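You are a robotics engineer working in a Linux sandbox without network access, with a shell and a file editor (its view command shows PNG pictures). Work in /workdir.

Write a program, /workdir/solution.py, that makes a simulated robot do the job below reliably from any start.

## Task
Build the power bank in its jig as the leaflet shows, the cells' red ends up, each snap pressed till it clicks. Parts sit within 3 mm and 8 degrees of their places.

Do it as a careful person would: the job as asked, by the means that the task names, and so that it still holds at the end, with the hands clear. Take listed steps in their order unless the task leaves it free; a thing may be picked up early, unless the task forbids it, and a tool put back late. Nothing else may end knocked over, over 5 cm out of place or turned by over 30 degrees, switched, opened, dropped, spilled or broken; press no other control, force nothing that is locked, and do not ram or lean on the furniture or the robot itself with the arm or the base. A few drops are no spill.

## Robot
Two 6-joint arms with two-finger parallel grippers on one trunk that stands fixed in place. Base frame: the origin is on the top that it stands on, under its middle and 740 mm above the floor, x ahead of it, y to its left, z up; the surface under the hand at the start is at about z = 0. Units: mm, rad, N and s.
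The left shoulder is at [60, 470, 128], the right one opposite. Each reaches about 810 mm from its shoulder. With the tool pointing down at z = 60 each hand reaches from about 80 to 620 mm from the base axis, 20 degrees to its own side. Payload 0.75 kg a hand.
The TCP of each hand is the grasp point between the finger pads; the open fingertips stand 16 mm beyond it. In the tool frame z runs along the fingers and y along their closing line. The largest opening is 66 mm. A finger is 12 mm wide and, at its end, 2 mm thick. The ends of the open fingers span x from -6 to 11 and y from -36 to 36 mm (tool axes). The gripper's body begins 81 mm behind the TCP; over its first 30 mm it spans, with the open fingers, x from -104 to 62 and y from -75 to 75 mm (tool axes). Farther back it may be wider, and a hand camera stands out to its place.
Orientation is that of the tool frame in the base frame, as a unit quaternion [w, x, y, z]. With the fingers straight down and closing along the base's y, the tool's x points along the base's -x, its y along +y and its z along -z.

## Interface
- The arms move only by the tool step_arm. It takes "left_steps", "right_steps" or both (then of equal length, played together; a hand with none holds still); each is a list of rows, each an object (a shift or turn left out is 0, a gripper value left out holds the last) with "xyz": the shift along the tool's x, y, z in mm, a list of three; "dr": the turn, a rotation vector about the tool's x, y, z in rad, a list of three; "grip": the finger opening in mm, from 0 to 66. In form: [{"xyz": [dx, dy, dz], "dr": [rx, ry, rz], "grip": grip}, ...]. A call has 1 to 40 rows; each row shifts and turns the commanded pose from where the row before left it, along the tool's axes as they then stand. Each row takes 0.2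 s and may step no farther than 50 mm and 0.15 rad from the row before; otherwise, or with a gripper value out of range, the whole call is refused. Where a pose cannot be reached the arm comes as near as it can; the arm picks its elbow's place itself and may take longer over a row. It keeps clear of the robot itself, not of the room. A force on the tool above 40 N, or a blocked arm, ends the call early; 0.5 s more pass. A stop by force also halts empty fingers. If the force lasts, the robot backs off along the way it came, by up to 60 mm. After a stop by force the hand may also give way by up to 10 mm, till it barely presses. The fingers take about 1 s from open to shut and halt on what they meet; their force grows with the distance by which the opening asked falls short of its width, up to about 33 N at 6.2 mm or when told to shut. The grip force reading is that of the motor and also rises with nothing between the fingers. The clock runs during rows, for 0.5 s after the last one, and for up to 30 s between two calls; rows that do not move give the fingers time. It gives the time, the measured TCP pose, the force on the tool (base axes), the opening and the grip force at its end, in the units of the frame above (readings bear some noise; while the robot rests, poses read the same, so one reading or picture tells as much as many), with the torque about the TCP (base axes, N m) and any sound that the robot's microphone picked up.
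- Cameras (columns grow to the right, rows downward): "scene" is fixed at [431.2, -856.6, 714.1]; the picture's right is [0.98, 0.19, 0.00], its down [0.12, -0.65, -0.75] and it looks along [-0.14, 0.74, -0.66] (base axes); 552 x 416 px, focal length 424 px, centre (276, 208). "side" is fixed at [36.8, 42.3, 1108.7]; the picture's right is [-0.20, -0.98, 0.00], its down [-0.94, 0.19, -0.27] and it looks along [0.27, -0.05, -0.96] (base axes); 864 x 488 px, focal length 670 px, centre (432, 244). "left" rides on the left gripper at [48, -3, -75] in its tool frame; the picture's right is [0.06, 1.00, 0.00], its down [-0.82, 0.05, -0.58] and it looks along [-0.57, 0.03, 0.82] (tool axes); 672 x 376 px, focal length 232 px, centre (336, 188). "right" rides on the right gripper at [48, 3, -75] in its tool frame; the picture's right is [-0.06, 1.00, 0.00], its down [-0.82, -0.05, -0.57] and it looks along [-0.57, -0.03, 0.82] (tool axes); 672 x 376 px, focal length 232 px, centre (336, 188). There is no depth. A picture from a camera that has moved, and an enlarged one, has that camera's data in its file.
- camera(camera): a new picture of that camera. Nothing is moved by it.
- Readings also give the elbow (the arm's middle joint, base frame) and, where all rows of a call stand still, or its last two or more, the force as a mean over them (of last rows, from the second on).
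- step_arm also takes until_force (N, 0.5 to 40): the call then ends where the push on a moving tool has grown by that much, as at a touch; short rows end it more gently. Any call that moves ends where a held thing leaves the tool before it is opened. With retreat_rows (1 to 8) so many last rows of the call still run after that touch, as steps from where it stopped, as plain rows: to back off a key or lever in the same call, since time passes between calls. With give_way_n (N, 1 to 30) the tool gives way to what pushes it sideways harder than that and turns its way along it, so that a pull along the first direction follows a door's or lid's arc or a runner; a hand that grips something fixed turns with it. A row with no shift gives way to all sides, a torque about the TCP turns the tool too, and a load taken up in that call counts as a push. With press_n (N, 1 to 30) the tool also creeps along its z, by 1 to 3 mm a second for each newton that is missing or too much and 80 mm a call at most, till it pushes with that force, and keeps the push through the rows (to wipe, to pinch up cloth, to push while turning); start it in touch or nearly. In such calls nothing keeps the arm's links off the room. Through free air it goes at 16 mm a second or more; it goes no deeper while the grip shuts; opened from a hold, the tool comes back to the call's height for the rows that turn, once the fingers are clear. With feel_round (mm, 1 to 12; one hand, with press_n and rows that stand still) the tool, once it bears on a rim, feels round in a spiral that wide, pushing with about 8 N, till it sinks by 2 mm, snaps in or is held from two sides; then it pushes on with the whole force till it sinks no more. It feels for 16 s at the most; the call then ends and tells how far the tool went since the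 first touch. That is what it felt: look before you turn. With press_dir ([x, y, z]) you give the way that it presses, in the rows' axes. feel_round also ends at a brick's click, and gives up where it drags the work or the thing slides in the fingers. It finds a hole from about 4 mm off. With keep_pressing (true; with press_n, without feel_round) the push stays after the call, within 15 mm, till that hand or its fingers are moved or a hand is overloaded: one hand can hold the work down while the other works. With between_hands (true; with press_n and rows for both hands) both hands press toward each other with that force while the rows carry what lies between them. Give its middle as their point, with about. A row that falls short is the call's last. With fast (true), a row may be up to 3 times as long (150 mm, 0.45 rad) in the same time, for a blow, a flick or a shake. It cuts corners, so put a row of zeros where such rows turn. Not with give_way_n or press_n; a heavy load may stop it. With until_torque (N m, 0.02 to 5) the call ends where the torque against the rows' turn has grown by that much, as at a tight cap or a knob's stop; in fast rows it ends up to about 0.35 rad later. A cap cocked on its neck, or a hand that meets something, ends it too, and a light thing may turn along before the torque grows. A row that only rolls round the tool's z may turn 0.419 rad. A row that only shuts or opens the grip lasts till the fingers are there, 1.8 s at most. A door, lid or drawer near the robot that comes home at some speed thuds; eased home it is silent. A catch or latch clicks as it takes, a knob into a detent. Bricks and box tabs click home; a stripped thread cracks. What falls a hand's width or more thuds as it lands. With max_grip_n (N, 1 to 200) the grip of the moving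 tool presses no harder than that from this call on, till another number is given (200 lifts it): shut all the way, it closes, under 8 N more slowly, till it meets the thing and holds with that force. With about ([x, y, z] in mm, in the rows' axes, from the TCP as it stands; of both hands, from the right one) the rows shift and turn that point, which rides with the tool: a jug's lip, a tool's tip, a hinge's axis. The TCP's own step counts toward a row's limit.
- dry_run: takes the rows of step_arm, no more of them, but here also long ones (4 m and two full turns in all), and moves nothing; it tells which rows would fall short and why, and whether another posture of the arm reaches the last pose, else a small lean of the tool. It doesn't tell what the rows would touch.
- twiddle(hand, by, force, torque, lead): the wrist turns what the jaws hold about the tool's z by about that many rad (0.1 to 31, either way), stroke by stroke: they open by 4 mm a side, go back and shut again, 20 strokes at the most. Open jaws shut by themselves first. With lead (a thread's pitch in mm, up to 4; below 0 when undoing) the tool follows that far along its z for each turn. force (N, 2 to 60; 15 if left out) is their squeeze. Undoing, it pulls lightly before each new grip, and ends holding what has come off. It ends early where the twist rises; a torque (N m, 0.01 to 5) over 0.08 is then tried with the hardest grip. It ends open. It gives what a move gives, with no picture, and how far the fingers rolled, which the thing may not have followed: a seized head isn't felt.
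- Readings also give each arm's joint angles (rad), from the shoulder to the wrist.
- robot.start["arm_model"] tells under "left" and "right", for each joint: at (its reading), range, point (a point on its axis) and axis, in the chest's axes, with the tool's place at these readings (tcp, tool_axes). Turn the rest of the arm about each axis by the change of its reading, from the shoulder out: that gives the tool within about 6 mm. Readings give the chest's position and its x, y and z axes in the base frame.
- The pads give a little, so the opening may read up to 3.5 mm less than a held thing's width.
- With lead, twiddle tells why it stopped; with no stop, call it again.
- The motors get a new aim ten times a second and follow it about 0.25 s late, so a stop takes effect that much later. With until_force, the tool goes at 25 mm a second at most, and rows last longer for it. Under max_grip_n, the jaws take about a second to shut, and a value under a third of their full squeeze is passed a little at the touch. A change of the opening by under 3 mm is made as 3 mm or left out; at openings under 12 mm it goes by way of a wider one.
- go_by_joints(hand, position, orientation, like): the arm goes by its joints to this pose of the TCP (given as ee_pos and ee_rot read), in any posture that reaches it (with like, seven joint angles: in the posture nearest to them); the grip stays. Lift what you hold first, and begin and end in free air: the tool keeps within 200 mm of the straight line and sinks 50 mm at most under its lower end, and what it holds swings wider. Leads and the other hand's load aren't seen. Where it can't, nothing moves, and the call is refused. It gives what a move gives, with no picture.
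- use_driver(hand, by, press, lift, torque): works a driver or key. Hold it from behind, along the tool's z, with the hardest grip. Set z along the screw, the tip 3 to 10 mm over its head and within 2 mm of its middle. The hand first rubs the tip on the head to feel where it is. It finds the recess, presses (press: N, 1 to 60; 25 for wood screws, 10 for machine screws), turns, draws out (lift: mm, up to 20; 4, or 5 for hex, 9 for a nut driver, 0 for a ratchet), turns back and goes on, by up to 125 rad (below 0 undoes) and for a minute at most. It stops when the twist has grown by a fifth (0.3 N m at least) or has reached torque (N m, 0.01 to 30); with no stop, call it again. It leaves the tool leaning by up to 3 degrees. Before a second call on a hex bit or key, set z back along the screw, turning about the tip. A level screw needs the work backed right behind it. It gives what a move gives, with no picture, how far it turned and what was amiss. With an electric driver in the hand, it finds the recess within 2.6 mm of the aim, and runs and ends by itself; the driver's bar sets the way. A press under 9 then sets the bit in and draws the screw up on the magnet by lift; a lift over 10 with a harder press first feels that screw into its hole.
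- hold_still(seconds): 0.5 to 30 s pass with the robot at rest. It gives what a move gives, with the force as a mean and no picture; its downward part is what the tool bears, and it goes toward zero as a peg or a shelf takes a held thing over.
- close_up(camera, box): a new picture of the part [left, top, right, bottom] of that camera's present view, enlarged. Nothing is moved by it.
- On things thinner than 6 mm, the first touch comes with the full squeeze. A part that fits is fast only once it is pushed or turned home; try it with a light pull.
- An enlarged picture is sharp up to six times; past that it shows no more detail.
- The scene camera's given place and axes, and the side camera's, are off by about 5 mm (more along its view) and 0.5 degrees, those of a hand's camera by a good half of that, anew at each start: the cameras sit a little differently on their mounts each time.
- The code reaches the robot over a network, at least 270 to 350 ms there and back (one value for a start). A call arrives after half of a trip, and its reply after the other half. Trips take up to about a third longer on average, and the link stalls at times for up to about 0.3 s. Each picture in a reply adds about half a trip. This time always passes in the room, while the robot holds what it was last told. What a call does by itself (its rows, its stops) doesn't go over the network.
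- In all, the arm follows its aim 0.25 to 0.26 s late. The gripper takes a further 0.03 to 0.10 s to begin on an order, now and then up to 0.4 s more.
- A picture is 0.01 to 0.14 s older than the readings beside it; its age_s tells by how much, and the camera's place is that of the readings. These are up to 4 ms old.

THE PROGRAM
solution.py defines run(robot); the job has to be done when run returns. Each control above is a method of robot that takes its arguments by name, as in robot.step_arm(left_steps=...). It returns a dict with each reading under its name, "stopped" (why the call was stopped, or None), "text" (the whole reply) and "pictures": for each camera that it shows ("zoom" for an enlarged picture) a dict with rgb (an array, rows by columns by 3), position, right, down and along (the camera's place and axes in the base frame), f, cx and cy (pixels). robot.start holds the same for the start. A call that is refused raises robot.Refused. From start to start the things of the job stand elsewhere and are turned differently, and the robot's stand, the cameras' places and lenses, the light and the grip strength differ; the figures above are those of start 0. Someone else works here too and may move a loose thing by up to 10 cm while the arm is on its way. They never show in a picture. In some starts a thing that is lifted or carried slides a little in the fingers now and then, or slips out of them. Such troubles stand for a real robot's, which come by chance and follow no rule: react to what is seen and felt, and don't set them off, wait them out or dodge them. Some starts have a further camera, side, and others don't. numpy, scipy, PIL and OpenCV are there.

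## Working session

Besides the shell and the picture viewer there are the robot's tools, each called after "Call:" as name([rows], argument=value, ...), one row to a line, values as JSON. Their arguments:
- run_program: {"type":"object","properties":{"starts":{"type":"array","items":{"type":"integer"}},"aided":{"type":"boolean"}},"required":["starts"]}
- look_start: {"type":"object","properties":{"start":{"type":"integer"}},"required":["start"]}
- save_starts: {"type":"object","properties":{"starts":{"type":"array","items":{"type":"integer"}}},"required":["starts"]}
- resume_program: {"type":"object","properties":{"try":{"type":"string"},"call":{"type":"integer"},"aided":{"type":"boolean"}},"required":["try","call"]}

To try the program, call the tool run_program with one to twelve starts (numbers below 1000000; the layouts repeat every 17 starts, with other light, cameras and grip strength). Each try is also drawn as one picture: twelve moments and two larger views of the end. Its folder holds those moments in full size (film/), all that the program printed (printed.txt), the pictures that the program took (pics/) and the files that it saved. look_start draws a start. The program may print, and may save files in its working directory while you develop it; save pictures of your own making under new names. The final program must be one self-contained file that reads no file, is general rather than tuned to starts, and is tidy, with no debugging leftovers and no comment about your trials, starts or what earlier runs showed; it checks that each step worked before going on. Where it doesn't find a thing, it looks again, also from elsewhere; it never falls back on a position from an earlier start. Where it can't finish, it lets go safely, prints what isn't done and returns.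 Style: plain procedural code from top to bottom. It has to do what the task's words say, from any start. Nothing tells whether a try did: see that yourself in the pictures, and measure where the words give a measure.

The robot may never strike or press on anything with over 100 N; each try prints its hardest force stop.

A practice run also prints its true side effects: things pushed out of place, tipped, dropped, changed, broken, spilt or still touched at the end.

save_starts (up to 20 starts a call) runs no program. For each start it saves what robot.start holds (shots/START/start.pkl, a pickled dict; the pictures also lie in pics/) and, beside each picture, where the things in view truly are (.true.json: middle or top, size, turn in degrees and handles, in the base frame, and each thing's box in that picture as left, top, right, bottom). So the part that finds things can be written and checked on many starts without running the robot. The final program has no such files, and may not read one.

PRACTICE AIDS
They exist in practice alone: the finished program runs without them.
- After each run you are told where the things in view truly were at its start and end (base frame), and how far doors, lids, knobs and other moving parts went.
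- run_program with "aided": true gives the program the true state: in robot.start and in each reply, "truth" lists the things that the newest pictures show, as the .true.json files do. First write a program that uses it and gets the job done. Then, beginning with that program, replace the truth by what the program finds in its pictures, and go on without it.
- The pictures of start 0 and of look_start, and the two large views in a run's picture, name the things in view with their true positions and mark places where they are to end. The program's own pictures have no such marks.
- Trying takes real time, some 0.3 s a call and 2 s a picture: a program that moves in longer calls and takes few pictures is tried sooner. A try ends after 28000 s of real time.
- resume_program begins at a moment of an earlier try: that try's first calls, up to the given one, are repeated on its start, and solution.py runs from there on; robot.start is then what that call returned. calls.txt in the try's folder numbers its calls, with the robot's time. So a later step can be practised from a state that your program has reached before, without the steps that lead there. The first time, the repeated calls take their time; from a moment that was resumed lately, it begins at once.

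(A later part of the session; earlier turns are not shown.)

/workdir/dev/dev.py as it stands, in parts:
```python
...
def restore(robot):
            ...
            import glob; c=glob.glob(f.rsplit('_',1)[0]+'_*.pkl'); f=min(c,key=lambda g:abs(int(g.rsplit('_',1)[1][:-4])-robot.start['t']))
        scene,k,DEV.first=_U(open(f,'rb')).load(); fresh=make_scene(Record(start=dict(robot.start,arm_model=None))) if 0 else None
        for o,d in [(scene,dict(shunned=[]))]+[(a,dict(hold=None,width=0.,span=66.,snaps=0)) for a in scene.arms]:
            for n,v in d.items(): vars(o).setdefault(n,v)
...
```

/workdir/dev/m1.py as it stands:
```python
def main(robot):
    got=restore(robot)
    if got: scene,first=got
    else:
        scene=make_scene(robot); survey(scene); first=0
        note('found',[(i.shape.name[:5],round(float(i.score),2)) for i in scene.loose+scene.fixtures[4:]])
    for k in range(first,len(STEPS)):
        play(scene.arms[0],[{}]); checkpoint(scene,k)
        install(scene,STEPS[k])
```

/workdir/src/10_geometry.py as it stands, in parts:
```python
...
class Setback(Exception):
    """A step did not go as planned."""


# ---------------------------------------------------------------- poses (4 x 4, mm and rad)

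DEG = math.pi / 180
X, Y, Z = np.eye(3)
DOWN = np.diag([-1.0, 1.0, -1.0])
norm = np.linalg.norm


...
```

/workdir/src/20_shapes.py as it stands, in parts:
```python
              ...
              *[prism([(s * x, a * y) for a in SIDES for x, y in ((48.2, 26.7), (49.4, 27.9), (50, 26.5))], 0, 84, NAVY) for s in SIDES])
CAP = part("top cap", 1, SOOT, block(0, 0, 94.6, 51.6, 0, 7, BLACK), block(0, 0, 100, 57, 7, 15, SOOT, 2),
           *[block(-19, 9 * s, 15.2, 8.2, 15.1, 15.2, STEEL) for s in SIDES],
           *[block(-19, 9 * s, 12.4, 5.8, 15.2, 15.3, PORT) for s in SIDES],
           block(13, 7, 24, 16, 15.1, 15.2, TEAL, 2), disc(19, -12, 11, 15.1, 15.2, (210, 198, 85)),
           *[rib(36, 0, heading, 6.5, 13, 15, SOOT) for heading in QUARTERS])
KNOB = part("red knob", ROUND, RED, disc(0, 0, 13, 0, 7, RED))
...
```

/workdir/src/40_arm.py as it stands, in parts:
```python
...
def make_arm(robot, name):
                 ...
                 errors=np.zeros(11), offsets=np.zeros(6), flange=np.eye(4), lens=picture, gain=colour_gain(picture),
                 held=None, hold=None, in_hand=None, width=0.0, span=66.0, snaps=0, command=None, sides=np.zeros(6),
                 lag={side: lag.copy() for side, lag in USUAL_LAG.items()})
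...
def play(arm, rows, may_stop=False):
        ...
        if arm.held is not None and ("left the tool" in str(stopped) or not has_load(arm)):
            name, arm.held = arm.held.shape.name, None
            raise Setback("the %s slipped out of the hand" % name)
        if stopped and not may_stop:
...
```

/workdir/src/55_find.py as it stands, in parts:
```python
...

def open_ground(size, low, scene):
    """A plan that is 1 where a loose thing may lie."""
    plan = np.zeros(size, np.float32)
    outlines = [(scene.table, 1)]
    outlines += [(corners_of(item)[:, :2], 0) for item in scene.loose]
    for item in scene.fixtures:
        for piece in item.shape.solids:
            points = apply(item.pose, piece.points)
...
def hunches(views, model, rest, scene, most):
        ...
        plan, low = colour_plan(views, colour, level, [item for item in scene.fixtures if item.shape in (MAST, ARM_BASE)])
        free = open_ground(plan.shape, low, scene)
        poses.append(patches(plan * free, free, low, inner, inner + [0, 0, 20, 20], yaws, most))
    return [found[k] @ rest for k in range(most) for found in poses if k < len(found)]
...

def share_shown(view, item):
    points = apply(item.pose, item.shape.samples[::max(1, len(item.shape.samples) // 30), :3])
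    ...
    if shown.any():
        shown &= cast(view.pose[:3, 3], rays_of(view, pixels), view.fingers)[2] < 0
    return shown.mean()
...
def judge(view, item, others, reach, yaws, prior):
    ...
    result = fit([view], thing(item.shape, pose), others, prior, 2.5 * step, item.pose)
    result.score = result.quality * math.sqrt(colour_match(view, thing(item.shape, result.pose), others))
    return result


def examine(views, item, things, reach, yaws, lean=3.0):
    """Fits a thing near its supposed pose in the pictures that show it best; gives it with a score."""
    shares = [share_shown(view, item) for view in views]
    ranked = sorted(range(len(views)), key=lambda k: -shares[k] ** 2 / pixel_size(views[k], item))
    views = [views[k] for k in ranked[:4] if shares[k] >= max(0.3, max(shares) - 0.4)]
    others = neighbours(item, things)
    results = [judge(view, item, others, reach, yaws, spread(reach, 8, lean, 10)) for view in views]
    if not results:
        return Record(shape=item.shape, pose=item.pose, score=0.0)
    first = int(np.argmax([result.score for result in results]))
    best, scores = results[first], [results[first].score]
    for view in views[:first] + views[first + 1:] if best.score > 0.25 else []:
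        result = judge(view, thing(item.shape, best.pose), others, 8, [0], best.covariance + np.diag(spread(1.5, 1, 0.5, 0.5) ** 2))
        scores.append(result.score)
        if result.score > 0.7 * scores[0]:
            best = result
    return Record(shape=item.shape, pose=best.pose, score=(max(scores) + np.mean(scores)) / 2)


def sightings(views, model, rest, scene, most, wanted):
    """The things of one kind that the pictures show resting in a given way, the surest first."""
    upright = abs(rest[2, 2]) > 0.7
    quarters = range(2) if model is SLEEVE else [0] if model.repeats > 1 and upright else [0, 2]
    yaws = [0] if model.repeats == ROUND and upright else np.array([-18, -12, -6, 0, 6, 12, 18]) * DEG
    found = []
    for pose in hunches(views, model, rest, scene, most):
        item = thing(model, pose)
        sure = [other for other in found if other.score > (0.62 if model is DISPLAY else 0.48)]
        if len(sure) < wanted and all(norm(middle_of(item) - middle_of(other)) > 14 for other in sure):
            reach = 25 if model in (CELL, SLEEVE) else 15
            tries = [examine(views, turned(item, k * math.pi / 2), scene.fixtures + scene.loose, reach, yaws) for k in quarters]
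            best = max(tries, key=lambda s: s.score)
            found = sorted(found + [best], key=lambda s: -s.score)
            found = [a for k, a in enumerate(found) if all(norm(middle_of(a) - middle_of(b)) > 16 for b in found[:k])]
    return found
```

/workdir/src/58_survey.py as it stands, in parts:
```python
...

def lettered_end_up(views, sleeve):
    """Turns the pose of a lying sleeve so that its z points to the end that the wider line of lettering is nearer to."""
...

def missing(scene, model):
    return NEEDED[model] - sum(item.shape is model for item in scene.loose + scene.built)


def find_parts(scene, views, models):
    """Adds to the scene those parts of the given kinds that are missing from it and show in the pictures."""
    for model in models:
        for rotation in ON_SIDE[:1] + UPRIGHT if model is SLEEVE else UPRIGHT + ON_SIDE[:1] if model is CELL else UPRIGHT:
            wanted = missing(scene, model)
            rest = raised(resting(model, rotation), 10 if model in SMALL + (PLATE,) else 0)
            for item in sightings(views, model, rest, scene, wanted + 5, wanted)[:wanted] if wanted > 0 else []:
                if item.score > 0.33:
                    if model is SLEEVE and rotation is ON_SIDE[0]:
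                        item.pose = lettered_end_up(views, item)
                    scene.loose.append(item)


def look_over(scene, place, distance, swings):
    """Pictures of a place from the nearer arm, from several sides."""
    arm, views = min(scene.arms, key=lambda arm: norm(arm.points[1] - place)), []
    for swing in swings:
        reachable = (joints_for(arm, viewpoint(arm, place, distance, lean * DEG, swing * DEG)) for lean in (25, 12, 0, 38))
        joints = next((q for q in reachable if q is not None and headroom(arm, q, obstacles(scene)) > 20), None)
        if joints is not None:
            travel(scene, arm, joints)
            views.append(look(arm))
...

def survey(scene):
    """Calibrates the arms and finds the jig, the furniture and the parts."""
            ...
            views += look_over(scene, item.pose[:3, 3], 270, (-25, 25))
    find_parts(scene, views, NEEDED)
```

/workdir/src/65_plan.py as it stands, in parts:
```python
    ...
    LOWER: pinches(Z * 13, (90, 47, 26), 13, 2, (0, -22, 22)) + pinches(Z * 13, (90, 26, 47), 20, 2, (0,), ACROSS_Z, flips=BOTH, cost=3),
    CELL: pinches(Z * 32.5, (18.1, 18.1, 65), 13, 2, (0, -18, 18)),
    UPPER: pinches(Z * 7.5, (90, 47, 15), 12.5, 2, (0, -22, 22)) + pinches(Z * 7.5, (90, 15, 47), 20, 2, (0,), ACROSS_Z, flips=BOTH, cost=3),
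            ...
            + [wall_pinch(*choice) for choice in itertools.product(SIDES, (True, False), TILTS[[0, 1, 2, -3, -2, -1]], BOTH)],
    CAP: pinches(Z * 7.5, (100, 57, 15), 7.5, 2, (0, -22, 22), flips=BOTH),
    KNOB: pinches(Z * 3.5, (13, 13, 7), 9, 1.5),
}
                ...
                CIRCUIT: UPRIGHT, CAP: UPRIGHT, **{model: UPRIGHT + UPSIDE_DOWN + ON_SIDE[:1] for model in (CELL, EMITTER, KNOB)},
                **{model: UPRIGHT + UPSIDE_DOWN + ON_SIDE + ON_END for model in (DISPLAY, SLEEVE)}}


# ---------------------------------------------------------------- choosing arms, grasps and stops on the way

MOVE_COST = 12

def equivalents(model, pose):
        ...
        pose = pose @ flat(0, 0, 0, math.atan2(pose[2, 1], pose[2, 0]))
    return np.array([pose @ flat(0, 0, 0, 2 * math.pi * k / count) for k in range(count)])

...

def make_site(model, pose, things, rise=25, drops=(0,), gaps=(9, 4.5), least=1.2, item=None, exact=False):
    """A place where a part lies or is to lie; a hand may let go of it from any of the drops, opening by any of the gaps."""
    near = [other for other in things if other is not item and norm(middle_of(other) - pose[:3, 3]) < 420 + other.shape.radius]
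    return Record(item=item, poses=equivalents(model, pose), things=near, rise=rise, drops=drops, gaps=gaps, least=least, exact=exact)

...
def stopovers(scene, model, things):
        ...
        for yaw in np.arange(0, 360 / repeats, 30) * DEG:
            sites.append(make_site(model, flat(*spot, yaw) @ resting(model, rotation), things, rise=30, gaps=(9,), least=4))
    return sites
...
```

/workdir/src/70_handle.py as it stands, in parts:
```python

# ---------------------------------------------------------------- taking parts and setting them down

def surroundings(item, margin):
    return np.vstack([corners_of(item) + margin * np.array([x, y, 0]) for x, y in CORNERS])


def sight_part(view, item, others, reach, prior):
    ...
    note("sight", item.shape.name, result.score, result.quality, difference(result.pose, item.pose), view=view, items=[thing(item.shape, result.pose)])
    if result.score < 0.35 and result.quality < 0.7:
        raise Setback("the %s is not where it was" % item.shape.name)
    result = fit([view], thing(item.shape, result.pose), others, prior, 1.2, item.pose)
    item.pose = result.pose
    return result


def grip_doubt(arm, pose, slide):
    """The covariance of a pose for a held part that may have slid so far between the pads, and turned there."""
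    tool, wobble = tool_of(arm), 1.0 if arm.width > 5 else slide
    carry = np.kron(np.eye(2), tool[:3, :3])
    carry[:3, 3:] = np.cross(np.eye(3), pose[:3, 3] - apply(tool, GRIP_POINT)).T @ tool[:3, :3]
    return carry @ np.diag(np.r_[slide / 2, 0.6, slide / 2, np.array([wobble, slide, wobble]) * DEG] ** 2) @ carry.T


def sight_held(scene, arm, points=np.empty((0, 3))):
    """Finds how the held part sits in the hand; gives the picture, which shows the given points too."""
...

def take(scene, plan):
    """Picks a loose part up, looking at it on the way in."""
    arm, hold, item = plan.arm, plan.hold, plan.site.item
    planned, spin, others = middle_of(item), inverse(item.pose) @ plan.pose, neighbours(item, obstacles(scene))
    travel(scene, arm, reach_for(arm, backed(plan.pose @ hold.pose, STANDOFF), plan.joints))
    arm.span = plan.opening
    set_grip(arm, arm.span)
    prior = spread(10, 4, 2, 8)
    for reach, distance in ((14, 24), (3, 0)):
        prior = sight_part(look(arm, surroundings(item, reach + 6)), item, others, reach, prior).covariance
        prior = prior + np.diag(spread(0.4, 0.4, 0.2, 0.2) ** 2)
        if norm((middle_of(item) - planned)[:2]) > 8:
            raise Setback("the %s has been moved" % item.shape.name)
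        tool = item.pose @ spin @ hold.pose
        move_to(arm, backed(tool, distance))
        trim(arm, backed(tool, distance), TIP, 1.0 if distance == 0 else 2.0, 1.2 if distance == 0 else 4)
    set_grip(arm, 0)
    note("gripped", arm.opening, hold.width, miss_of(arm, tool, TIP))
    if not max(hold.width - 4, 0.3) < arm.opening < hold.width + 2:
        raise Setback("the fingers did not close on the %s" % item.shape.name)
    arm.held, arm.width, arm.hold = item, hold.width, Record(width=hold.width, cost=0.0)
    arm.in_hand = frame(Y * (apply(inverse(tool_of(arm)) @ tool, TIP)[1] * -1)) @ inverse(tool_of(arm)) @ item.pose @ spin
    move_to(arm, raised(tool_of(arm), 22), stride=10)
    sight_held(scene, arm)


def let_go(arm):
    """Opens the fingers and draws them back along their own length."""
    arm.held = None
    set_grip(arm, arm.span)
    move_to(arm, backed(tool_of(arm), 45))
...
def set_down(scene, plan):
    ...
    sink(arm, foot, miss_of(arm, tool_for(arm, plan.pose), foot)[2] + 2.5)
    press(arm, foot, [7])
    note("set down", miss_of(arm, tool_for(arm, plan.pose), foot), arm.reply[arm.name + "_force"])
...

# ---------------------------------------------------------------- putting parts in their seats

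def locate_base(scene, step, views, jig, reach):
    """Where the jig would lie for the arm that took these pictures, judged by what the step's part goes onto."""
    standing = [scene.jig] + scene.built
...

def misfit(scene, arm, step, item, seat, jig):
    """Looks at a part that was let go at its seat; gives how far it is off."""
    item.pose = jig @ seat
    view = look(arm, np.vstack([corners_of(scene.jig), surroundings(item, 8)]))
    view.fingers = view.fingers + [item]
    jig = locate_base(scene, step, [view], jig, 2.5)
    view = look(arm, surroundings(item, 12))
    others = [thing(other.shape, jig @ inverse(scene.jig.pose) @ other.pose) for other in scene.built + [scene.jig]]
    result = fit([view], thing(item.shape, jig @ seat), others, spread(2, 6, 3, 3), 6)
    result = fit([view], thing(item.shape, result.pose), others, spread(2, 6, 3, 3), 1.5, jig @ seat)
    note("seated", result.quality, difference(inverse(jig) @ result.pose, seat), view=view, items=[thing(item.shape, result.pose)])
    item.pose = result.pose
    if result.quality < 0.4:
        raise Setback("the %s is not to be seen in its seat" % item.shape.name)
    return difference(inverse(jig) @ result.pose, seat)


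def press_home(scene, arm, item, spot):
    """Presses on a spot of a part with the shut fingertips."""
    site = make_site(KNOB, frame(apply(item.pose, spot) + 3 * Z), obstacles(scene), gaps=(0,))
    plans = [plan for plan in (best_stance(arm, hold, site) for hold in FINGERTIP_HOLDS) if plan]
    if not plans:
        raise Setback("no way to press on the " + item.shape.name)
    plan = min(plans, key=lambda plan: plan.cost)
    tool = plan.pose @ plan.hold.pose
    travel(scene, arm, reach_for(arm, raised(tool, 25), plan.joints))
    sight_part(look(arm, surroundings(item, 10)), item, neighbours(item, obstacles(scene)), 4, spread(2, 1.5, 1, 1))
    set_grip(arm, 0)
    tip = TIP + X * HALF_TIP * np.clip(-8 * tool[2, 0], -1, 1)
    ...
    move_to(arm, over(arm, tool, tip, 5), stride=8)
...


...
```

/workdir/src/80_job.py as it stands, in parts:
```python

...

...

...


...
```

```bash
cd /workdir && python3 - <<'E'
exec(open('/workdir/dev/sub.py').read())
# ---- shapes
sub('src/20_shapes.py','''CAP = part("top cap", 1, SOOT, block(0, 0, 94.6, 51.6, 0, 7, BLACK), block(0, 0, 100, 57, 7, 15, SOOT, 2),
           *[block(-19, 9 * s, 15.2, 8.2, 15.1, 15.2, STEEL) for s in SIDES],
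           *[block(-19, 9 * s, 12.4, 5.8, 15.2, 15.3, PORT) for s in SIDES],
           block(13, 7, 24, 16, 15.1, 15.2, TEAL, 2), disc(19, -12, 11, 15.1, 15.2, (210, 198, 85)),
           *[rib(36, 0, heading, 6.5, 13, 15, SOOT) for heading in QUARTERS])''',
'''CAP = part("top cap", 1, SOOT, block(0, 0, 94.6, 51.6, 0, 5.5, BLACK), block(0, 0, 100, 57, 5.5, 13.5, SOOT, 2),
           *[block(-19, 9 * s, 15.2, 8.2, 13.6, 13.7, STEEL) for s in SIDES],
           *[block(-19, 9 * s, 12.4, 5.8, 13.7, 13.8, PORT) for s in SIDES],
           block(13, 7, 24, 16, 13.6, 13.7, TEAL, 2), disc(19, -12, 11, 13.6, 13.7, (210, 198, 85)),
           *[rib(36, 0, heading, 6.5, 13, 13.5, SOOT) for heading in QUARTERS])''')
sub('src/65_plan.py','''    CAP: pinches(Z * 7.5, (100, 57, 15), 7.5, 2, (0, -22, 22), flips=BOTH),
    KNOB: pinches(Z * 3.5, (13, 13, 7), 9, 1.5),''','''    CAP: pinches(Z * 6.75, (100, 57, 13.5), 8.5, 2, (0, -22, 22), flips=BOTH),
    KNOB: pinches(Z * 3.5, (13, 13, 7), 9, 2.3),''')
sub('src/65_plan.py','''    CELL: pinches(Z * 32.5, (18.1, 18.1, 65), 13, 2, (0, -18, 18)),''','''    CELL: pinches(Z * 32.5, (18.1, 18.1, 65), 13, 2, (0, -18, 18)) + pinches(Z * 32.5, (18.1, 18.1, 65), 11.5, 6.6, (0, -18, 18), cost=2),''')
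sub('src/65_plan.py','''def make_site(model, pose, things, rise=25, drops=(0,), gaps=(9, 4.5), least=1.2, item=None, exact=False):
    """A place where a part lies or is to lie; a hand may let go of it from any of the drops, opening by any of the gaps."""
    near = [other for other in things if other is not item and norm(middle_of(other) - pose[:3, 3]) < 420 + other.shape.radius]
    return Record(item=item, poses=equivalents(model, pose), things=near,''','''def make_site(poses, things, rise=25, drops=(0,), gaps=(9, 4.5), least=1.2, item=None, exact=False):
    """A place where a part lies or is to lie; a hand may let go of it from any of the drops, opening by any of the gaps."""
    near = [other for other in things if other is not item and norm(middle_of(other) - poses[0][:3, 3]) < 420 + other.shape.radius]
    return Record(item=item, poses=np.array(poses), things=near,''')
sub('src/65_plan.py','''            sites.append(make_site(model, flat(*spot, yaw) @ resting(model, rotation), things, rise=30, gaps=(9,), least=4))''',
'''            poses = equivalents(model, flat(*spot, yaw) @ resting(model, rotation))
            sites.append(make_site(poses, things, rise=30, gaps=(9,), least=4))''')
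sub('src/65_plan.py','''    return np.array([pose @ flat(0, 0, 0, 2 * math.pi * k / count) for k in range(count)])''','''    return [pose @ flat(0, 0, 0, 2 * math.pi * k / count) for k in range(count)]''')
E
sed -n 1,200p dev/t5.py; sed -n 1,40p dev/t6.py; ls /tmp/*.pkl | head -40
```

```text
exec(open('/workdir/dev/s0.py').read())
from multiprocessing import Pool
def g(k):
    A,views,tr,jig=cached(*k); out=[]; t0=time.process_time()
    scene=Record(table=table_outline(views),loose=[],fixtures=[thing(JIG,jig),thing(MAST,np.eye(4))]+[thing(ARM_BASE,frame(a.points[1]*[1,1,0])) for a in A.values()]); F=[]
    for m in (LEAFLET,CARTON,RACK,TRAY):
        s=find_fixture(views,m,scene)
        out.append('%d(%d %d %d)'%(100*s.score,*s.pose[:2,3],yaw_of(s.pose)/DEG) if s else 'NONE')
        if s: scene.fixtures.append(s); F.append(s)
    pickle.dump([(f.shape.name,f.pose) for f in F],open('/tmp/fx%d.pkl'%k[1],'wb'))
    if k[1]==20: mont([draw(v,F,gamma=.8) for v in [views[k] for k in (2,3,4,5,10,11)]],2,'view/a.png',.8)
    return '%d %s t%.0f'%(k[1],' '.join(out),time.process_time()-t0)+str(np.r_[scene.table.min(0),scene.table.max(0)].astype(int))
with Pool(2) as p: print('\n'.join(p.map(g,STARTS)))
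t0=__import__('time').time()
exec(open('/workdir/dev/s0.py').read())
print(time.time()-t0,len(FINGER_POINTS),len(BODY_POINTS))
M={m.name:m for m in GRASPS}
SE=[(LOWER,flat(0,0,10),40,(0,)),]+[(CELL,flat(x,y,10),80,(0,4,8,11,14,17,20)) for x,y in SOCKETS]+[(UPPER,flat(0,0,64),35,(0,)),(PLATE,flat(0,0,79),25,(0,1,2,3)),(CIRCUIT,flat(0,0,82),25,(0,)),(EMITTER,flat(19,-12,84.2),30,(0,)),(DISPLAY,flat(13,7,84.2),30,(0,)),(SLEEVE,flat(0,0,16),100,(0,)),(CAP,flat(0,0,93),30,(0,1)),(KNOB,flat(36,0,108),25,(0,))]
def g(k):
    A,views,tr,jig,scene=scene_of(k); scene.arms=list(A.values()); scene.built=[]; t0=time.process_time()
    scene.loose=[true_thing(t) for t in tr if t['name']!='electronics board']; scene.loose+=[thing(M[n],p) for n,p in pickle.load(open('/tmp/lo%d.pkl'%k[1],'rb')) if n=='red knob' or (n=='torch emitter' and k[1]==25)]
    o=[]
    for m,seat,rise,drops in SE:
        best=None
        for it in [i for i in scene.loose if i.shape is m]:
            th=obstacles(scene,it); mv=best_move(scene,m,make_site(m,it.pose,th),make_site(m,jig@seat,th,rise,drops,(2.5,),.3),limit=best[0].cost if best else 99)
            if mv: best=(mv,it)
        if best: mv,it=best; o.append('%s%d/%d'%(mv.take.arm.name[0],round(math.acos(-mv.take.hold.pose[2,2])/DEG),mv.cost))
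        else: o.append(m.name[:3].upper())
        scene.loose.remove(it); scene.built.append(thing(m,jig@seat))
    return '%d %s t%.0f'%(k[1],' '.join(o),time.process_time()-t0)
from multiprocessing import Pool
with Pool(2) as p: print('\n'.join(p.map(g,STARTS)))
/tmp/cal_10_17.pkl
/tmp/cal_10_18.pkl
/tmp/cal_10_19.pkl
/tmp/cal_10_22.pkl
/tmp/cal_11_20.pkl
/tmp/cal_11_21.pkl
/tmp/cal_11_23.pkl
/tmp/cal_11_24.pkl
/tmp/cal_11_25.pkl
/tmp/cal_11_26.pkl
/tmp/cal_11_27.pkl
/tmp/cal_11_28.pkl
/tmp/cal_11_29.pkl
/tmp/cal_11_30.pkl
/tmp/cal_11_31.pkl
/tmp/cal_11_33.pkl
/tmp/fx17.pkl
/tmp/fx18.pkl
/tmp/fx19.pkl
/tmp/fx20.pkl
/tmp/fx21.pkl
/tmp/fx22.pkl
/tmp/fx23.pkl
/tmp/fx24.pkl
/tmp/fx25.pkl
/tmp/fx26.pkl
/tmp/fx27.pkl
/tmp/fx28.pkl
/tmp/fx29.pkl
/tmp/fx30.pkl
/tmp/fx31.pkl
/tmp/fx33.pkl
/tmp/lo17.pkl
/tmp/lo18.pkl
/tmp/lo19.pkl
/tmp/lo20.pkl
/tmp/lo21.pkl
/tmp/lo22.pkl
/tmp/lo23.pkl
/tmp/lo24.pkl
```

```bash
cd /workdir && python3 - <<'E'
exec(open('/workdir/dev/sub.py').read())
f='src/55_find.py'
sub(f,'''def open_ground(size, low, scene):
    """A plan that is 1 where a loose thing may lie."""
    plan = np.zeros(size, np.float32)
    outlines = [(scene.table, 1)]
    outlines += [(corners_of(item)[:, :2], 0) for item in scene.loose]
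    for item in scene.fixtures:
''','''def open_ground(size, low, scene, aloft=False):
    """A plan that is 1 where a loose thing may lie: on the table, or aloft on the work."""
    plan = np.zeros(size, np.float32)
    outlines = [(corners_of(scene.jig)[:, :2] if aloft else scene.table, 1)]
    outlines += [(corners_of(item)[:, :2], 0) for item in scene.loose]
    for item in [] if aloft else scene.fixtures:
''')
sub(f,'''        free = open_ground(plan.shape, low, scene)
        poses.append(''','''        free = open_ground(plan.shape, low, scene, aloft=middle - height / 2 > 15)
        poses.append(''')
sub(f,'''def share_shown(view, item):''','''def share_shown(view, item, others=()):''')
sub(f,'''        shown &= cast(view.pose[:3, 3], rays_of(view, pixels), view.fingers)[2] < 0''',
'''        shown &= cast(view.pose[:3, 3], rays_of(view, pixels), view.fingers + list(others))[0] > norm(points - view.pose[:3, 3], axis=1) - 3''')
sub(f,'''    result.score = result.quality * math.sqrt(colour_match(view, thing(item.shape, result.pose), others))
    return result''','''    result.score = result.quality * math.sqrt(colour_match(view, thing(item.shape, result.pose), others))
    result.evidence = result.score ** 2 * result.support
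    return result''')
s=open('/workdir/'+f).read()
s=s[:s.index('def examine(')]+'''def examine(views, item, things, reach, yaws, lean=3.0):
    """Fits a thing near its supposed pose in the pictures that show it best; gives it with a score and its evidence."""
    shares = [share_shown(view, item) for view in views]
    ranked = sorted(range(len(views)), key=lambda k: -shares[k] ** 2 / pixel_size(views[k], item))
    views = [views[k] for k in ranked[:4] if shares[k] >= max(0.3, max(shares) - 0.4)]
    others = neighbours(item, things)
    results = [judge(view, item, others, reach, yaws, spread(reach, 8, lean, 10)) for view in views]
    if not results:
        return Record(shape=item.shape, pose=item.pose, score=0.0, evidence=0.0)
    first = int(np.argmax([result.score for result in results]))
    best, results = results[first], [results[first]]
    for view in views[:first] + views[first + 1:] if best.score > 0.25 else []:
        doubt = best.covariance + np.diag(spread(1.5, 1, 0.5, 0.5) ** 2)
        results.append(judge(view, thing(item.shape, best.pose), others, 8, [0], doubt))
        if results[-1].score > 0.7 * results[0].score:
            best = results[-1]
    scores = [result.score for result in results]
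    return Record(shape=item.shape, pose=best.pose, score=(max(scores) + np.mean(scores)) / 2,
                  evidence=sum(result.evidence for result in results) / len(views))


def flips_of(item):
    """The other poses in which a part fills the same space."""
    axes = (X, Y, Z) if item.shape.repeats == 1 else (X,)
    return [item.pose @ frame(item.shape.middle, turn(axis * math.pi)) @ frame(-item.shape.middle) for axis in axes]


def read_lettering(views, sleeve):
    """Which way round the sleeve lies: its lettering is on the -y side, with the wider line nearer to the top."""
    spots = [(side * x, -28.5, z + rise) for z in (49, 35) for side in SIDES for x in range(28, 35) for rise in (-2, 0, 2)]
    contrasts = []
    for view in sorted(views, key=lambda view: -share_shown(view, sleeve) ** 2 / pixel_size(view, sleeve))[:3]:
        seen, eye = thing(SLEEVE, judge(view, sleeve, [], 6, [0], spread(4, 4, 1, 2)).pose), view.pose[:3, 3]
        for pose in [seen.pose] + flips_of(seen):
            points = apply(pose, spots)
            pixels = project(view, points)
            shown = (in_picture(view, pixels).all() and unit(points[0] - eye) @ pose[:3, 1] > 0.35
                     and (cast(eye, rays_of(view, pixels), view.fingers)[2] < 0).all())
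            upper, lower = read(view.rgb, pixels.reshape(2, -1, 2))[..., 0].mean(1)
            contrasts.append((upper - lower - 12) * shown)
    return ([sleeve.pose] + flips_of(sleeve))[np.reshape(contrasts, (-1, 4)).sum(0).argmax()]


def overlap(item, other):
    """Whether the middle of either thing lies within the other."""
    return any(clearance(middle_of(a)[None], [b]) < 0 for a, b in ((item, other), (other, item)))


def sightings(scene, views, model, rests, wanted, guesses=(), lean=3.0, enough=0.52):
    """The parts of one kind that the pictures show in the given rests or near the guessed poses, the surest first."""
    things = obstacles(scene)
    found = [examine(views, thing(model, pose), things, 6, [0], lean) for pose in guesses]
    for rest in rests:
        upright = abs(rest[2, 2]) > 0.7
        quarters = range(2) if model is SLEEVE else [0] if model.repeats > 1 and upright else [0, 2]
        yaws = [0] if model.repeats == ROUND and upright else np.array([-18, -12, -6, 0, 6, 12, 18]) * DEG
        for pose in hunches(views, model, rest, scene, wanted + (5 if enough < 1 else 1)):
            item = thing(model, pose)
            sure = [other for other in found if other.score > enough + 0.12 * (model is DISPLAY)]
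            if len(sure) < wanted and not any(overlap(item, other) for other in sure):
                reach = 25 if model in (CELL, SLEEVE) else 15
                tries = [examine(views, turned(item, k * math.pi / 2), things, reach, yaws, lean) for k in quarters]
                best = max(tries, key=lambda seen: seen.score)
                if clearance(middle_of(best)[None], scene.built + scene.loose) > -2 and middle_of(best)[2] > -6:
                    found = sorted(found + [best], key=lambda seen: -seen.evidence)
                    found = [a for k, a in enumerate(found) if not any(same_place(a, b) for b in found[:k])]
    for item in found:
        item.score -= 0.1 * sum(phantom.shape is model and same_place(item, phantom) for phantom in scene.phantoms)
    return sorted(found, key=lambda seen: -seen.score)


def same_place(item, other):
    return norm(middle_of(item) - middle_of(other)) < max(14, 0.45 * item.shape.radius) or overlap(item, other)
'''
open('/workdir/'+f,'w').write(s)

f='src/58_survey.py'
s=open('/workdir/'+f).read()
a=s.index('def lettered_end_up'); b=s.index('def survey(')
s=s[:a]+'''def missing(scene, model):
    return NEEDED[model] - sum(item.shape is model for item in scene.loose + scene.built)


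def add_part(scene, views, item):
    if item.shape is SLEEVE:
        item.pose = read_lettering(views, item)
    scene.loose.append(item)


def look_over(scene, place, distance, swings):
    """Pictures of a place from several sides, taken by the nearer arm if it can."""
    views, things = [], obstacles(scene)
    arms = sorted(scene.arms, key=lambda arm: norm(arm.points[1] - place))
    for swing in swings:
        for scale, arm, lean in itertools.product((1, 1.3, 1.7), arms, (25, 12, 0, 38, -15, 50)):
            joints = joints_for(arm, viewpoint(arm, place, scale * distance, lean * DEG, swing * DEG))
            if joints is not None and headroom(arm, joints, things) > 20:
                travel(scene, arm, joints)
                views.append(look(arm))
                break
    return views


'''+s[b:]
s=s.replace('''    find_parts(scene, views, NEEDED)
''','''    for model, wanted in NEEDED.items():
        rotations = ON_SIDE[:1] if model is SLEEVE else UPRIGHT + ON_SIDE[:1] if model is CELL else UPRIGHT
        rests = [raised(resting(model, rotation), 10 if model in SMALL + (PLATE,) else 0) for rotation in rotations]
        for item in sightings(scene, views, model, rests, wanted)[:wanted]:
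            if item.score > 0.33:
                add_part(scene, views, item)


# ---------------------------------------------------------------- looking for parts that are not where they were

def review(scene, views, place):
    """Forgets the loose parts round a place that new pictures do not bear out."""
    for item in [item for item in scene.loose if norm((middle_of(item) - place)[:2]) < 150]:
        others = neighbours(item, obstacles(scene))
        clear = [view for view in views if share_shown(view, item, others) > 0.8]
        if clear and examine(clear, item, others, 7, [0]).score < 0.22:
            note("gone", item.shape.name, middle_of(item))
            scene.loose.remove(item)


def pick_out(scene, views, model, heights, guesses):
    """Adds a missing part to the scene if the pictures show it in any rest, and closer ones agree."""
    rests = [raised(resting(model, rotation), height) for height in heights for rotation in FALLEN_RESTS[model]]
    for item in sightings(scene, views, model, rests, 1, guesses, lean=6)[:3]:
        note("candidate", model.name, item.score, middle_of(item), round(tilt_of(item.pose) / DEG), view=views[0] if item.score > 0.27 else None, items=[item])
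        if item.score > 0.27:
            close = look_over(scene, middle_of(item), 190, (-30, 30))
            floor = min(heights, key=lambda height: abs(corners_of(item)[:, 2].min() - height))
            rests = [raised(resting(model, rotation), floor) for rotation in FALLEN_RESTS[model]]
            for best in sightings(scene, close, model, rests, 1, [item.pose, *guesses], lean=10, enough=1)[:1] if close else []:
                note("closer", model.name, best.score, middle_of(best), round(tilt_of(best.pose) / DEG), view=close[0], items=[best])
                if best.score > 0.4:
                    add_part(scene, close, best)
                    return


def search(scene, model, place, heights=(), guesses=()):
    """Looks for a missing part round a place, then farther and farther away; heights are those of the work's top."""
    table = np.float32(scene.table)
    spots = [np.array([x, y, 10.0]) for x in range(-90, 600, 165) for y in range(-525, 526, 210)
             if cv2.pointPolygonTest(table, (x, y), True) > -40 and math.hypot(x - 60, abs(y) - 470) > 130]
    for spot in [np.r_[place[:2], 10.0]] + sorted(spots, key=lambda spot: norm(spot - place)):
        if missing(scene, model) <= 0:
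            return
        views = look_over(scene, spot, 330, (-20, 20))
        if views:
            review(scene, views, spot)
            on_work = norm((spot - scene.jig.pose[:3, 3])[:2]) < 180
            for lost in [model] + [other for other in NEEDED if other is not model and missing(scene, other) > 0]:
                own = lost is model
                pick_out(scene, views, lost, [3] + list(heights if own and on_work else ()), guesses if own else ())
''')
open('/workdir/'+f,'w').write(s)

sub('src/65_plan.py','''                **{model: UPRIGHT + UPSIDE_DOWN + ON_SIDE + ON_END for model in (DISPLAY, SLEEVE)}}
''','''                **{model: UPRIGHT + UPSIDE_DOWN + ON_SIDE + ON_END for model in (DISPLAY, SLEEVE)}}
FALLEN_RESTS = {**STEADY_RESTS, **{model: UPRIGHT + UPSIDE_DOWN for model in (PLATE, CIRCUIT, CAP)},
                **{model: UPRIGHT + ON_SIDE[:1] + ON_END[:1] for model in (LOWER, SLEEVE)},
                UPPER: UPRIGHT + UPSIDE_DOWN + ON_SIDE[:1] + ON_END[:1], KNOB: UPRIGHT + ON_SIDE[:1],
                CELL: ON_SIDE[:1] + UPRIGHT + UPSIDE_DOWN}
''')

f='src/40_arm.py'
sub(f,'''            name, arm.held = arm.held.shape.name, None
            raise Setback("the %s slipped out of the hand" % name)''','''            item, arm.held = arm.held, None
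            item.pose = tool_of(arm) @ arm.in_hand
            raise Setback("the %s slipped out of the hand" % item.shape.name)''')
sub(f,"held=None, hold=None, in_hand=None,","held=None, hold=None, in_hand=None, origin=None,")

f='src/70_handle.py'
sub(f,'''    if result.score < 0.35 and result.quality < 0.7:
        raise Setback("the %s is not where it was" % item.shape.name)
    result = fit([view], thing(item.shape, result.pose), others, prior, 1.2, item.pose)
    item.pose = result.pose
    return result
''','''    if result.score < 0.35 and result.quality < 0.7:
        raise Unseen("the %s is not where it was" % item.shape.name)
    result = fit([view], thing(item.shape, result.pose), others, prior, 1.2, item.pose)
    item.pose = result.pose
    return result


def right_way_round(view, item, others):
    """The pose, among those that fill the same space, that a picture bears out best."""
    if item.shape is SLEEVE:
        return read_lettering([view], item)
    poses = [item.pose] + flips_of(item)
    evidence = [judge(view, thing(item.shape, pose), others, 3, [0], spread(2, 1.5, 2, 2)).evidence for pose in poses]
    note("flips", np.array(evidence))
    return poses[np.argmax([1.2 * evidence[0]] + evidence[1:])]
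''')
s=open('/workdir/'+f).read()
a=s.index('def take('); b=s.index('def let_go(')
s=s[:a]+'''def take(scene, plan):
    """Picks a loose part up, looking at it on the way in; leaves it if it lies otherwise than the plan has it."""
    arm, hold, item = plan.arm, plan.hold, plan.site.item
    planned, spin, others = item.pose, inverse(item.pose) @ plan.pose, neighbours(item, obstacles(scene))
    travel(scene, arm, reach_for(arm, backed(plan.pose @ hold.pose, STANDOFF), plan.joints))
    arm.span = plan.opening
    set_grip(arm, arm.span)
    prior = spread(10, 4, 2, 8)
    for reach, distance in ((14, 24), (3, 0)):
        view = look(arm, surroundings(item, reach + 6))
        prior = sight_part(view, item, others, reach, prior).covariance + np.diag(spread(0.4, 0.4, 0.2, 0.2) ** 2)
        if distance:
            item.pose = right_way_round(view, item, others)
        if norm(corners_of(item) - apply(planned, item.shape.corners), axis=1).max() > 9 + item.shape.radius / 15:
            note("lies otherwise", difference(item.pose, planned))
            return move_to(arm, backed(tool_of(arm), 0 if distance else 40))
        tool = item.pose @ spin @ hold.pose
        move_to(arm, backed(tool, distance))
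        trim(arm, backed(tool, distance), TIP, 1.0 if distance == 0 else 2.0, 1.2 if distance == 0 else 4)
    set_grip(arm, 0)
    note("gripped", arm.opening, hold.width, miss_of(arm, tool, TIP))
    if not max(hold.width - 4, 0.3) < arm.opening < hold.width + 2:
        raise Unseen("the fingers did not close on the %s" % item.shape.name)
    arm.held, arm.width, arm.hold, arm.origin = item, hold.width, Record(width=hold.width, cost=0.0), arm.joints
    arm.in_hand = frame(-Y * apply(inverse(tool_of(arm)) @ tool, TIP)[1]) @ inverse(tool_of(arm)) @ item.pose @ spin
    move_to(arm, raised(tool_of(arm), 22), stride=10)
    sight_held(scene, arm)


'''+s[b:]
s=s.replace('''

# ---------------------------------------------------------------- putting parts in their seats
''','''

def put_back(scene, arm):
    """Returns the held part to where it was taken from."""
    tool = tool_at(arm, arm.origin)
    travel(scene, arm, reach_for(arm, raised(tool, 22), arm.origin))
    move_to(arm, raised(tool, 1), stride=4, free=False)
    arm.held.pose = tool_of(arm) @ arm.in_hand
    let_go(arm)


# ---------------------------------------------------------------- putting parts in their seats
''')
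a=s.index('def misfit(')
s=s[:a]+'''def misfit(scene, arm, step, item, seat, jig):
    """Looks at a part that was let go at its seat; gives how far it is off, or None if it is not to be seen there."""
    seated = thing(item.shape, jig @ seat)
    view = look(arm, np.vstack([corners_of(scene.jig), surroundings(seated, 8)]))
    view.fingers = view.fingers + [seated]
    jig = locate_base(scene, step, [view], jig, 3)
    view = look(arm, surroundings(seated, 12))
    others = [thing(other.shape, jig @ inverse(scene.jig.pose) @ other.pose) for other in scene.built + [scene.jig]]
    result = fit([view], thing(item.shape, jig @ seat), others, spread(2, 6, 3, 3), 6)
    result = fit([view], thing(item.shape, result.pose), others, spread(2, 6, 3, 3), 1.5, jig @ seat)
    note("seated", result.quality, difference(inverse(jig) @ result.pose, seat), view=view, items=[thing(item.shape, result.pose)])
    if result.quality < 0.4:
        return None
    pose = right_way_round(view, thing(item.shape, result.pose), others) if item.shape is CELL else result.pose
    item.pose = scene.jig.pose @ inverse(jig) @ pose
    return offset_from(item, scene.jig.pose @ seat)


def offset_from(item, seat):
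    """How far a part lies beside and above a seat (mm), and how far it is turned from it (degrees)."""
    change = min((difference(item.pose, pose) for pose in equivalents(item.shape, seat)), key=lambda change: norm(change[3:]))
    return norm(change[:2]), change[2], (tilt_of(item.pose) if item.shape.repeats == ROUND else norm(change[3:])) / DEG


def press_home(scene, item, spot, forces):
    """Presses on a spot of a part with the shut fingertips, across the wall if it is the sleeve; gives the arm that did."""
    yaws = [yaw for yaw in np.arange(0, 360, 15) * DEG if item.shape is not SLEEVE or abs(math.sin(yaw)) > 0.7]
    site = make_site([flat(*apply(item.pose, spot) + 3 * Z, yaw_of(item.pose) + yaw) for yaw in yaws], obstacles(scene), gaps=(0,))
    plans = [plan for plan in (best_stance(arm, hold, site) for arm in scene.arms for hold in FINGERTIP_HOLDS) if plan]
    if not plans:
        raise Setback("no way to press on the " + item.shape.name)
    plan = min(plans, key=lambda plan: plan.cost + min(norm(plan.joints - plan.arm.joints), 2))
    arm, tool = plan.arm, plan.pose @ plan.hold.pose
    travel(scene, arm, reach_for(arm, raised(tool, 25), plan.joints))
    set_grip(arm, 50)
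    sight_part(look(arm, surroundings(item, 10)), item, neighbours(item, obstacles(scene)), 4, spread(2, 1.5, 1, 1))
    arm.span = 0
    set_grip(arm, 0)
    tip = TIP + X * HALF_TIP * np.clip(-8 * tool[2, 0], -1, 1)
    tool = frame(apply(item.pose, spot) - apply(tool, tip)) @ tool
    move_to(arm, over(arm, tool, tip, 5), stride=8)
    trim(arm, over(arm, tool, tip, 5), tip, 1.2, 3)
    sink(arm, tip, miss_of(arm, tool, tip)[2] + 2)
    note("touch", miss_of(arm, tool, tip), arm.reply[arm.name + "_force"])
    if not snap_heard(scene):
        press(arm, tip, forces)
    move_to(arm, raised(tool_of(arm), 35), stride=10)
    set_grip(arm, 66)
    return arm


def snap_heard(scene):
    return any(arm.snaps for arm in scene.arms)


def secure(scene, arm, step, item, jig):
    """Makes sure that a part that lies at its seat is home, pressing on it if it is not; then counts it as built."""
    seat = min(equivalents(item.shape, step.seat), key=lambda pose: norm(difference(scene.jig.pose @ pose, item.pose)[3:]))
    for presses_left in (2, 1, 0):
        off = misfit(scene, arm, step, item, seat, jig)
        near = off is not None and off[0] < 3.5 and abs(off[1]) < 4.5 and off[2] < 8
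        if (snap_heard(scene) and (near or off is None)) if step.snaps else (near and off[0] < 2.6 and off[1] < 2.5 and off[2] < 4.5):
            scene.loose.remove(item)
            scene.built.append(thing(item.shape, scene.jig.pose @ seat))
            scene.steps.remove(step)
            return
        if off is None:
            raise Unseen("the %s is not to be seen in its seat" % item.shape.name)
        if not near or not presses_left:
            raise Stuck("the %s does not go home" % item.shape.name)
        arm, jig = press_home(scene, item, step.spot, HARD if step.snaps else FIRM[:2]), scene.jig.pose


def put_in(scene, plan, step):
    """Brings the held part into its seat and makes sure that it sits there."""
    arm, item, jig = plan.arm, plan.arm.held, scene.jig.pose
    seat, arm.span, views = inverse(jig) @ plan.pose, plan.opening, []
    travel(scene, arm, reach_for(arm, tool_for(arm, plan.pose, step.rise), plan.joints))
    for side in SIDES if item.shape.radius > 36 else ():
        above = tool_for(arm, plan.pose, step.rise)
        aside = frame(side * 45 * unit(above[:3, 1] * [1, 1, 0])) @ above
        joints = joints_for(arm, aside, plan.joints)
        if joints is not None and clearance(carried_points(arm, joints), obstacles(scene)) > 6:
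            move_to(arm, aside)
            views.append(sight_held(scene, arm, corners_of(scene.jig)))
    move_to(arm, tool_for(arm, plan.pose, step.rise))
    views.append(sight_held(scene, arm, corners_of(scene.jig)))
    jig = locate_base(scene, step, views, jig, 5)
    for gate in step.gates:
        move_to(arm, tool_for(arm, jig @ seat, gate + 12), stride=10)
        jig = pass_gate(scene, arm, step, seat, gate, views, jig)
    if step.gates[-1] > 4:
        move_to(arm, tool_for(arm, jig @ seat, plan.drop - 1), stride=4, free=False)
    note("down", miss_of(arm, tool_for(arm, jig @ seat), arm.in_hand[:3, 3]), arm.reply[arm.name + "_force"])
    if plan.drop == 0 and not arm.snaps:
        press(arm, arm.in_hand[:3, 3], FIRM if step.snaps else GENTLE)
    note("pressed", miss_of(arm, tool_for(arm, jig @ seat), arm.in_hand[:3, 3]), arm.snaps)
    item.pose = scene.jig.pose @ seat
    let_go(arm)
    secure(scene, arm, step, item, jig)
'''
s=s.replace("    press(arm, foot, [7])","    press(arm, foot, GENTLE)")
s=s.replace('''# ---------------------------------------------------------------- taking parts and setting them down
''','''# ---------------------------------------------------------------- taking parts and setting them down

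GENTLE, FIRM, HARD = (8,), (10, 16, 22), (12, 20, 27, 33, 38, 46, 55)  # forces of a press, in N

''')
open('/workdir/'+f,'w').write(s)
sub('src/10_geometry.py','''    """A step did not go as planned."""
''','''    """A step did not go as planned."""


class Unseen(Setback):
    """A part is not where it was thought to be."""


class Stuck(Setback):
    """A part lies at its seat but has to be taken out again."""
''')
open('/workdir/src/80_job.py','w').write('''
# ---------------------------------------------------------------- the job

def step_of(model, base, place, gates, rise, spot, drops=(0,), snaps=False):
    """A part, the part that it goes onto, its place on the jig, and the spot on it where a fingertip may press.

    Heights over that place: gates, where it meets the rest; rise, where it is clear; drops, where it may be let go.
    """
    return Record(model=model, base=base, seat=flat(*place), gates=gates, rise=rise, spot=spot, drops=drops, snaps=snaps)


STEPS = [step_of(LOWER, JIG, (0, 0, 10), (11,), 40, (0, 0, 26)),
         *[step_of(CELL, LOWER, (x, y, 10), (26,), 80, (0, 0, 65), (0, 4, 8, 11, 14, 17, 20)) for x, y in SOCKETS],
         step_of(UPPER, CELL, (0, 0, 63), (12,), 40, (0, 0, 15)),
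         step_of(PLATE, UPPER, (0, 0, 78), (7,), 35, (0, 0, 3), (0, 1, 2, 3, 4)),
         step_of(CIRCUIT, PLATE, (0, 0, 81.2), (2,), 30, (5, 1, 2.2), snaps=True),
         step_of(EMITTER, CIRCUIT, (19, -12, 83.5), (2,), 30, (0, 0, 11), (0, 1), snaps=True),
         step_of(DISPLAY, CIRCUIT, (13, 7, 83.5), (2,), 30, (0, 0, 11), (0, 1), snaps=True),
         step_of(SLEEVE, JIG, (0, 0, 16), (68, 5.5), 100, (0, 27.6, 84), snaps=True),
         step_of(CAP, SLEEVE, (0, 0, 94.5), (5.5,), 35, (0, 0, 13.5), (0, 1, 2, 3), snaps=True),
         step_of(KNOB, CAP, (36, 0, 108), (2,), 30, (0, 0, 7), (0, 1), snaps=True)]
MOST_TRIES = 16


def make_scene(robot):
    arms = [make_arm(robot, name) for name in ("left", "right")]
    jig = thing(JIG, np.eye(4))
    fixtures = [jig, thing(MAST, np.eye(4))] + [thing(ARM_BASE, frame(arm.points[1] * [1, 1, 0])) for arm in arms]
    return Record(arms=arms, jig=jig, fixtures=fixtures, loose=[], built=[], steps=list(STEPS), sights=[], table=None,
                  busy=None, shunned=[], phantoms=[])


def holder_of(scene):
    return next((arm for arm in scene.arms if arm.held is not None), None)


def next_move(scene, step, items, leeway):
    """The stances for the next move of a step's part: where to take it (None if it is held) and where to put it."""
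    model, holder, things = step.model, holder_of(scene), obstacles(scene)
    options = [(arm, GRASPS[model]) for arm in scene.arms]
    on_work = [item for item in items if lies_on_work(scene, item)]
    fixed = [item for item in things if item not in on_work]
    target = make_site(equivalents(model, scene.jig.pose @ step.seat), fixed, step.rise, step.drops, (2.5,),
                       (-1.0 if holder else 0.3) - leeway / 2, exact=True)
    if holder:
        holder.hold.pose = inverse(holder.in_hand)
        options, sources = [(holder, [holder.hold])] + options, [make_site([holder.held.pose], [])]
    else:
        sources = [make_site(equivalents(model, item.pose), things, gaps=(9, 4.5, 2.5), least=1.2 - leeway, item=item)
                   for item in on_work or items]
    cost, *move = best_route(options, sources, [], target, scene.shunned)
    if cost > 2 * MOVE_COST + 8:
        cost, *move = best_route(options, sources, stopovers(scene, model, things), target, scene.shunned)
    if cost == math.inf:
        raise Setback("no way to move the " + model.name)
    note("plan", model.name, move[1].arm.name, cost, "seat" if move[1].site is target else move[1].pose[:3, 3], [round(math.acos(-(m.pose @ m.hold.pose)[2, 2]) / DEG) for m in move if m], move[1].drop, round(time.process_time()))
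    return move


def lies_on_work(scene, item):
    return (abs(apply(inverse(scene.jig.pose), middle_of(item))[:2]) < (60, 40)).all()


def advance(scene, steps, stuck, leeway):
    """Makes one move toward the end of one of the steps, which are all for the same kind of part."""
    model = steps[0].model
    if holder_of(scene) is None:
        items = [item for item in scene.loose if item.shape is model]
        if not items:
            raise Setback("the %s is not to be found" % model.name)
        scene.busy = items[0]
        for step, item in itertools.product([] if stuck else steps, items):
            beside, above, angle = offset_from(item, scene.jig.pose @ step.seat)
            if beside < 6 and abs(above) < 7 and angle < 10:
                scene.busy = item
                return secure(scene, look_over(scene, middle_of(item), 170, (0,))[0].arm, step, item, scene.jig.pose)
        plan = next_move(scene, steps[0], items, leeway)[0]
        scene.busy = plan.site.item
        scene.shunned.append(plan.hold)
        take(scene, plan)
    if holder_of(scene) is not None:
        plan = next_move(scene, steps[0], [], leeway)[1]
        if plan.site.exact:
            put_in(scene, plan, steps[0])
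        else:
            set_down(scene, plan)
            scene.shunned.pop()


def clear_hands(scene):
    """Takes the empty hands up into free air and opens them."""
    for arm in scene.arms:
        if arm.held is None and abs(arm.joints - arm.rest).max() > 0.2:
            if headroom(arm, arm.joints, obstacles(scene)) < 10:
                let_go(arm)
            follow(arm, ascent(arm, arm.joints, obstacles(scene)))
            set_grip(arm, 66)


def recover(scene, steps, setback, repeated):
    """After a setback: puts a held part back if that happened before, and looks anew for one that is not held."""
    step, item, holder = steps[0], scene.busy, holder_of(scene)
    if holder and not repeated:
        return follow(holder, ascent(holder, holder.joints, obstacles(scene)))
    if holder:
        put_back(scene, holder)
    guesses = [scene.jig.pose @ other.seat for other in steps]
    place = scene.jig.pose[:3, 3]
    if item in scene.loose:
        scene.loose.remove(item)
        place, guesses = middle_of(item), [item.pose] + guesses
        scene.phantoms += [item] * isinstance(setback, Unseen)
    else:
        scene.phantoms.clear()
    clear_hands(scene)
    top = max(corners_of(other)[:, 2].max() for other in scene.built + [scene.jig])
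    search(scene, step.model, place, sorted({round(step.seat[2, 3] + step.gates[0]), round(top)}), guesses)


def do_step(scene):
    """Works on the next step until it is done, or one that comes in any order with it."""
    steps = [step for step in scene.steps if step.model is scene.steps[0].model]
    count, setback, failures, in_hand = len(scene.steps), None, 0, 0
    scene.shunned.clear()
    for arm in scene.arms:
        arm.snaps = 0
    for _ in range(MOST_TRIES):
        try:
            if setback:
                stuck, earlier, setback = isinstance(setback, Stuck), setback, None
                recover(scene, steps, earlier, in_hand > 1)
            else:
                stuck = False
            advance(scene, steps, stuck, min(failures / 2, 2))
        except Setback as error:
            note("SETBACK", error)
            setback, failures, in_hand = error, failures + 1, in_hand + 1 if holder_of(scene) else 0
        if len(scene.steps) < count:
            return
    raise setback or Setback("the %s does not get to its seat" % steps[0].model.name)


def finish(scene):
    """Leaves nothing in the hands, and takes them clear of the work."""
    for arm in scene.arms:
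        for move in (lambda: arm.held and put_back(scene, arm), lambda: clear_hands(scene), lambda: travel(scene, arm, arm.rest)):
            try:
                move()
            except Setback as setback:
                print("While clearing up:", setback)
''')
open('/workdir/dev/m1.py','w').write('''def main(robot):
    got=restore(robot)
    if got: scene,first=got; scene.steps=[STEPS[k] for k in scene.todo] if hasattr(scene,'todo') else STEPS[first:]
    else:
        scene=make_scene(robot); survey(scene)
        note('found',[(i.shape.name[:5],round(float(i.score),2)) for i in scene.loose+scene.fixtures[4:]])
        for model in NEEDED: search(scene,model,scene.jig.pose[:3,3])
    try:
        while scene.steps:
            play(scene.arms[0],[{}]); scene.todo=[STEPS.index(s) for s in scene.steps]; steps=scene.steps; scene.steps=None; checkpoint(scene,17-len(steps)); scene.steps=steps
            do_step(scene)
        print('ALL DONE'); note('ALL DONE')
    except Setback as e: print('FAILED',e); note('FAILED',e)
    finish(scene)
''')
sub('dev/dev.py',"dict(shunned=[])","dict(shunned=[],busy=None,phantoms=[])")
sub('dev/dev.py',"; fresh=make_scene(Record(start=dict(robot.start,arm_model=None))) if 0 else None","")
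E
python3 build.py dev m1; python3 -c "import ast;ast.parse(open('solution.py').read())"
cat > dev/names.py <<'E'
import ast,builtins,sys
src=open('/workdir/solution.py').read(); t=ast.parse(src)
defined=set(dir(builtins)); used={}
for n in ast.walk(t):
    if isinstance(n,(ast.FunctionDef,ast.ClassDef)): defined.add(n.name)
    if isinstance(n,ast.arg): defined.add(n.arg)
    if isinstance(n,ast.alias): defined.add((n.asname or n.name).split('.')[0])
    if isinstance(n,ast.ExceptHandler) and n.name: defined.add(n.name)
    if isinstance(n,ast.Name):
        if isinstance(n.ctx,ast.Store): defined.add(n.id)
        else: used[n.id]=used.get(n.id,0)+1
print('undefined',[u for u in used if u not in defined])
top=[n.name for n in t.body if isinstance(n,(ast.FunctionDef,ast.ClassDef))]+[x.id for n in t.body if isinstance(n,ast.Assign) for g in n.targets for x in ast.walk(g) if isinstance(x,ast.Name)]
print('unused',[d for d in top if d not in used],'dup',[d for d in set(top) if top.count(d)>1])
E
python3 dev/names.py
```

```text
undefined []
unused ['run'] dup ['_m', '_rec', 'TRAY']
```

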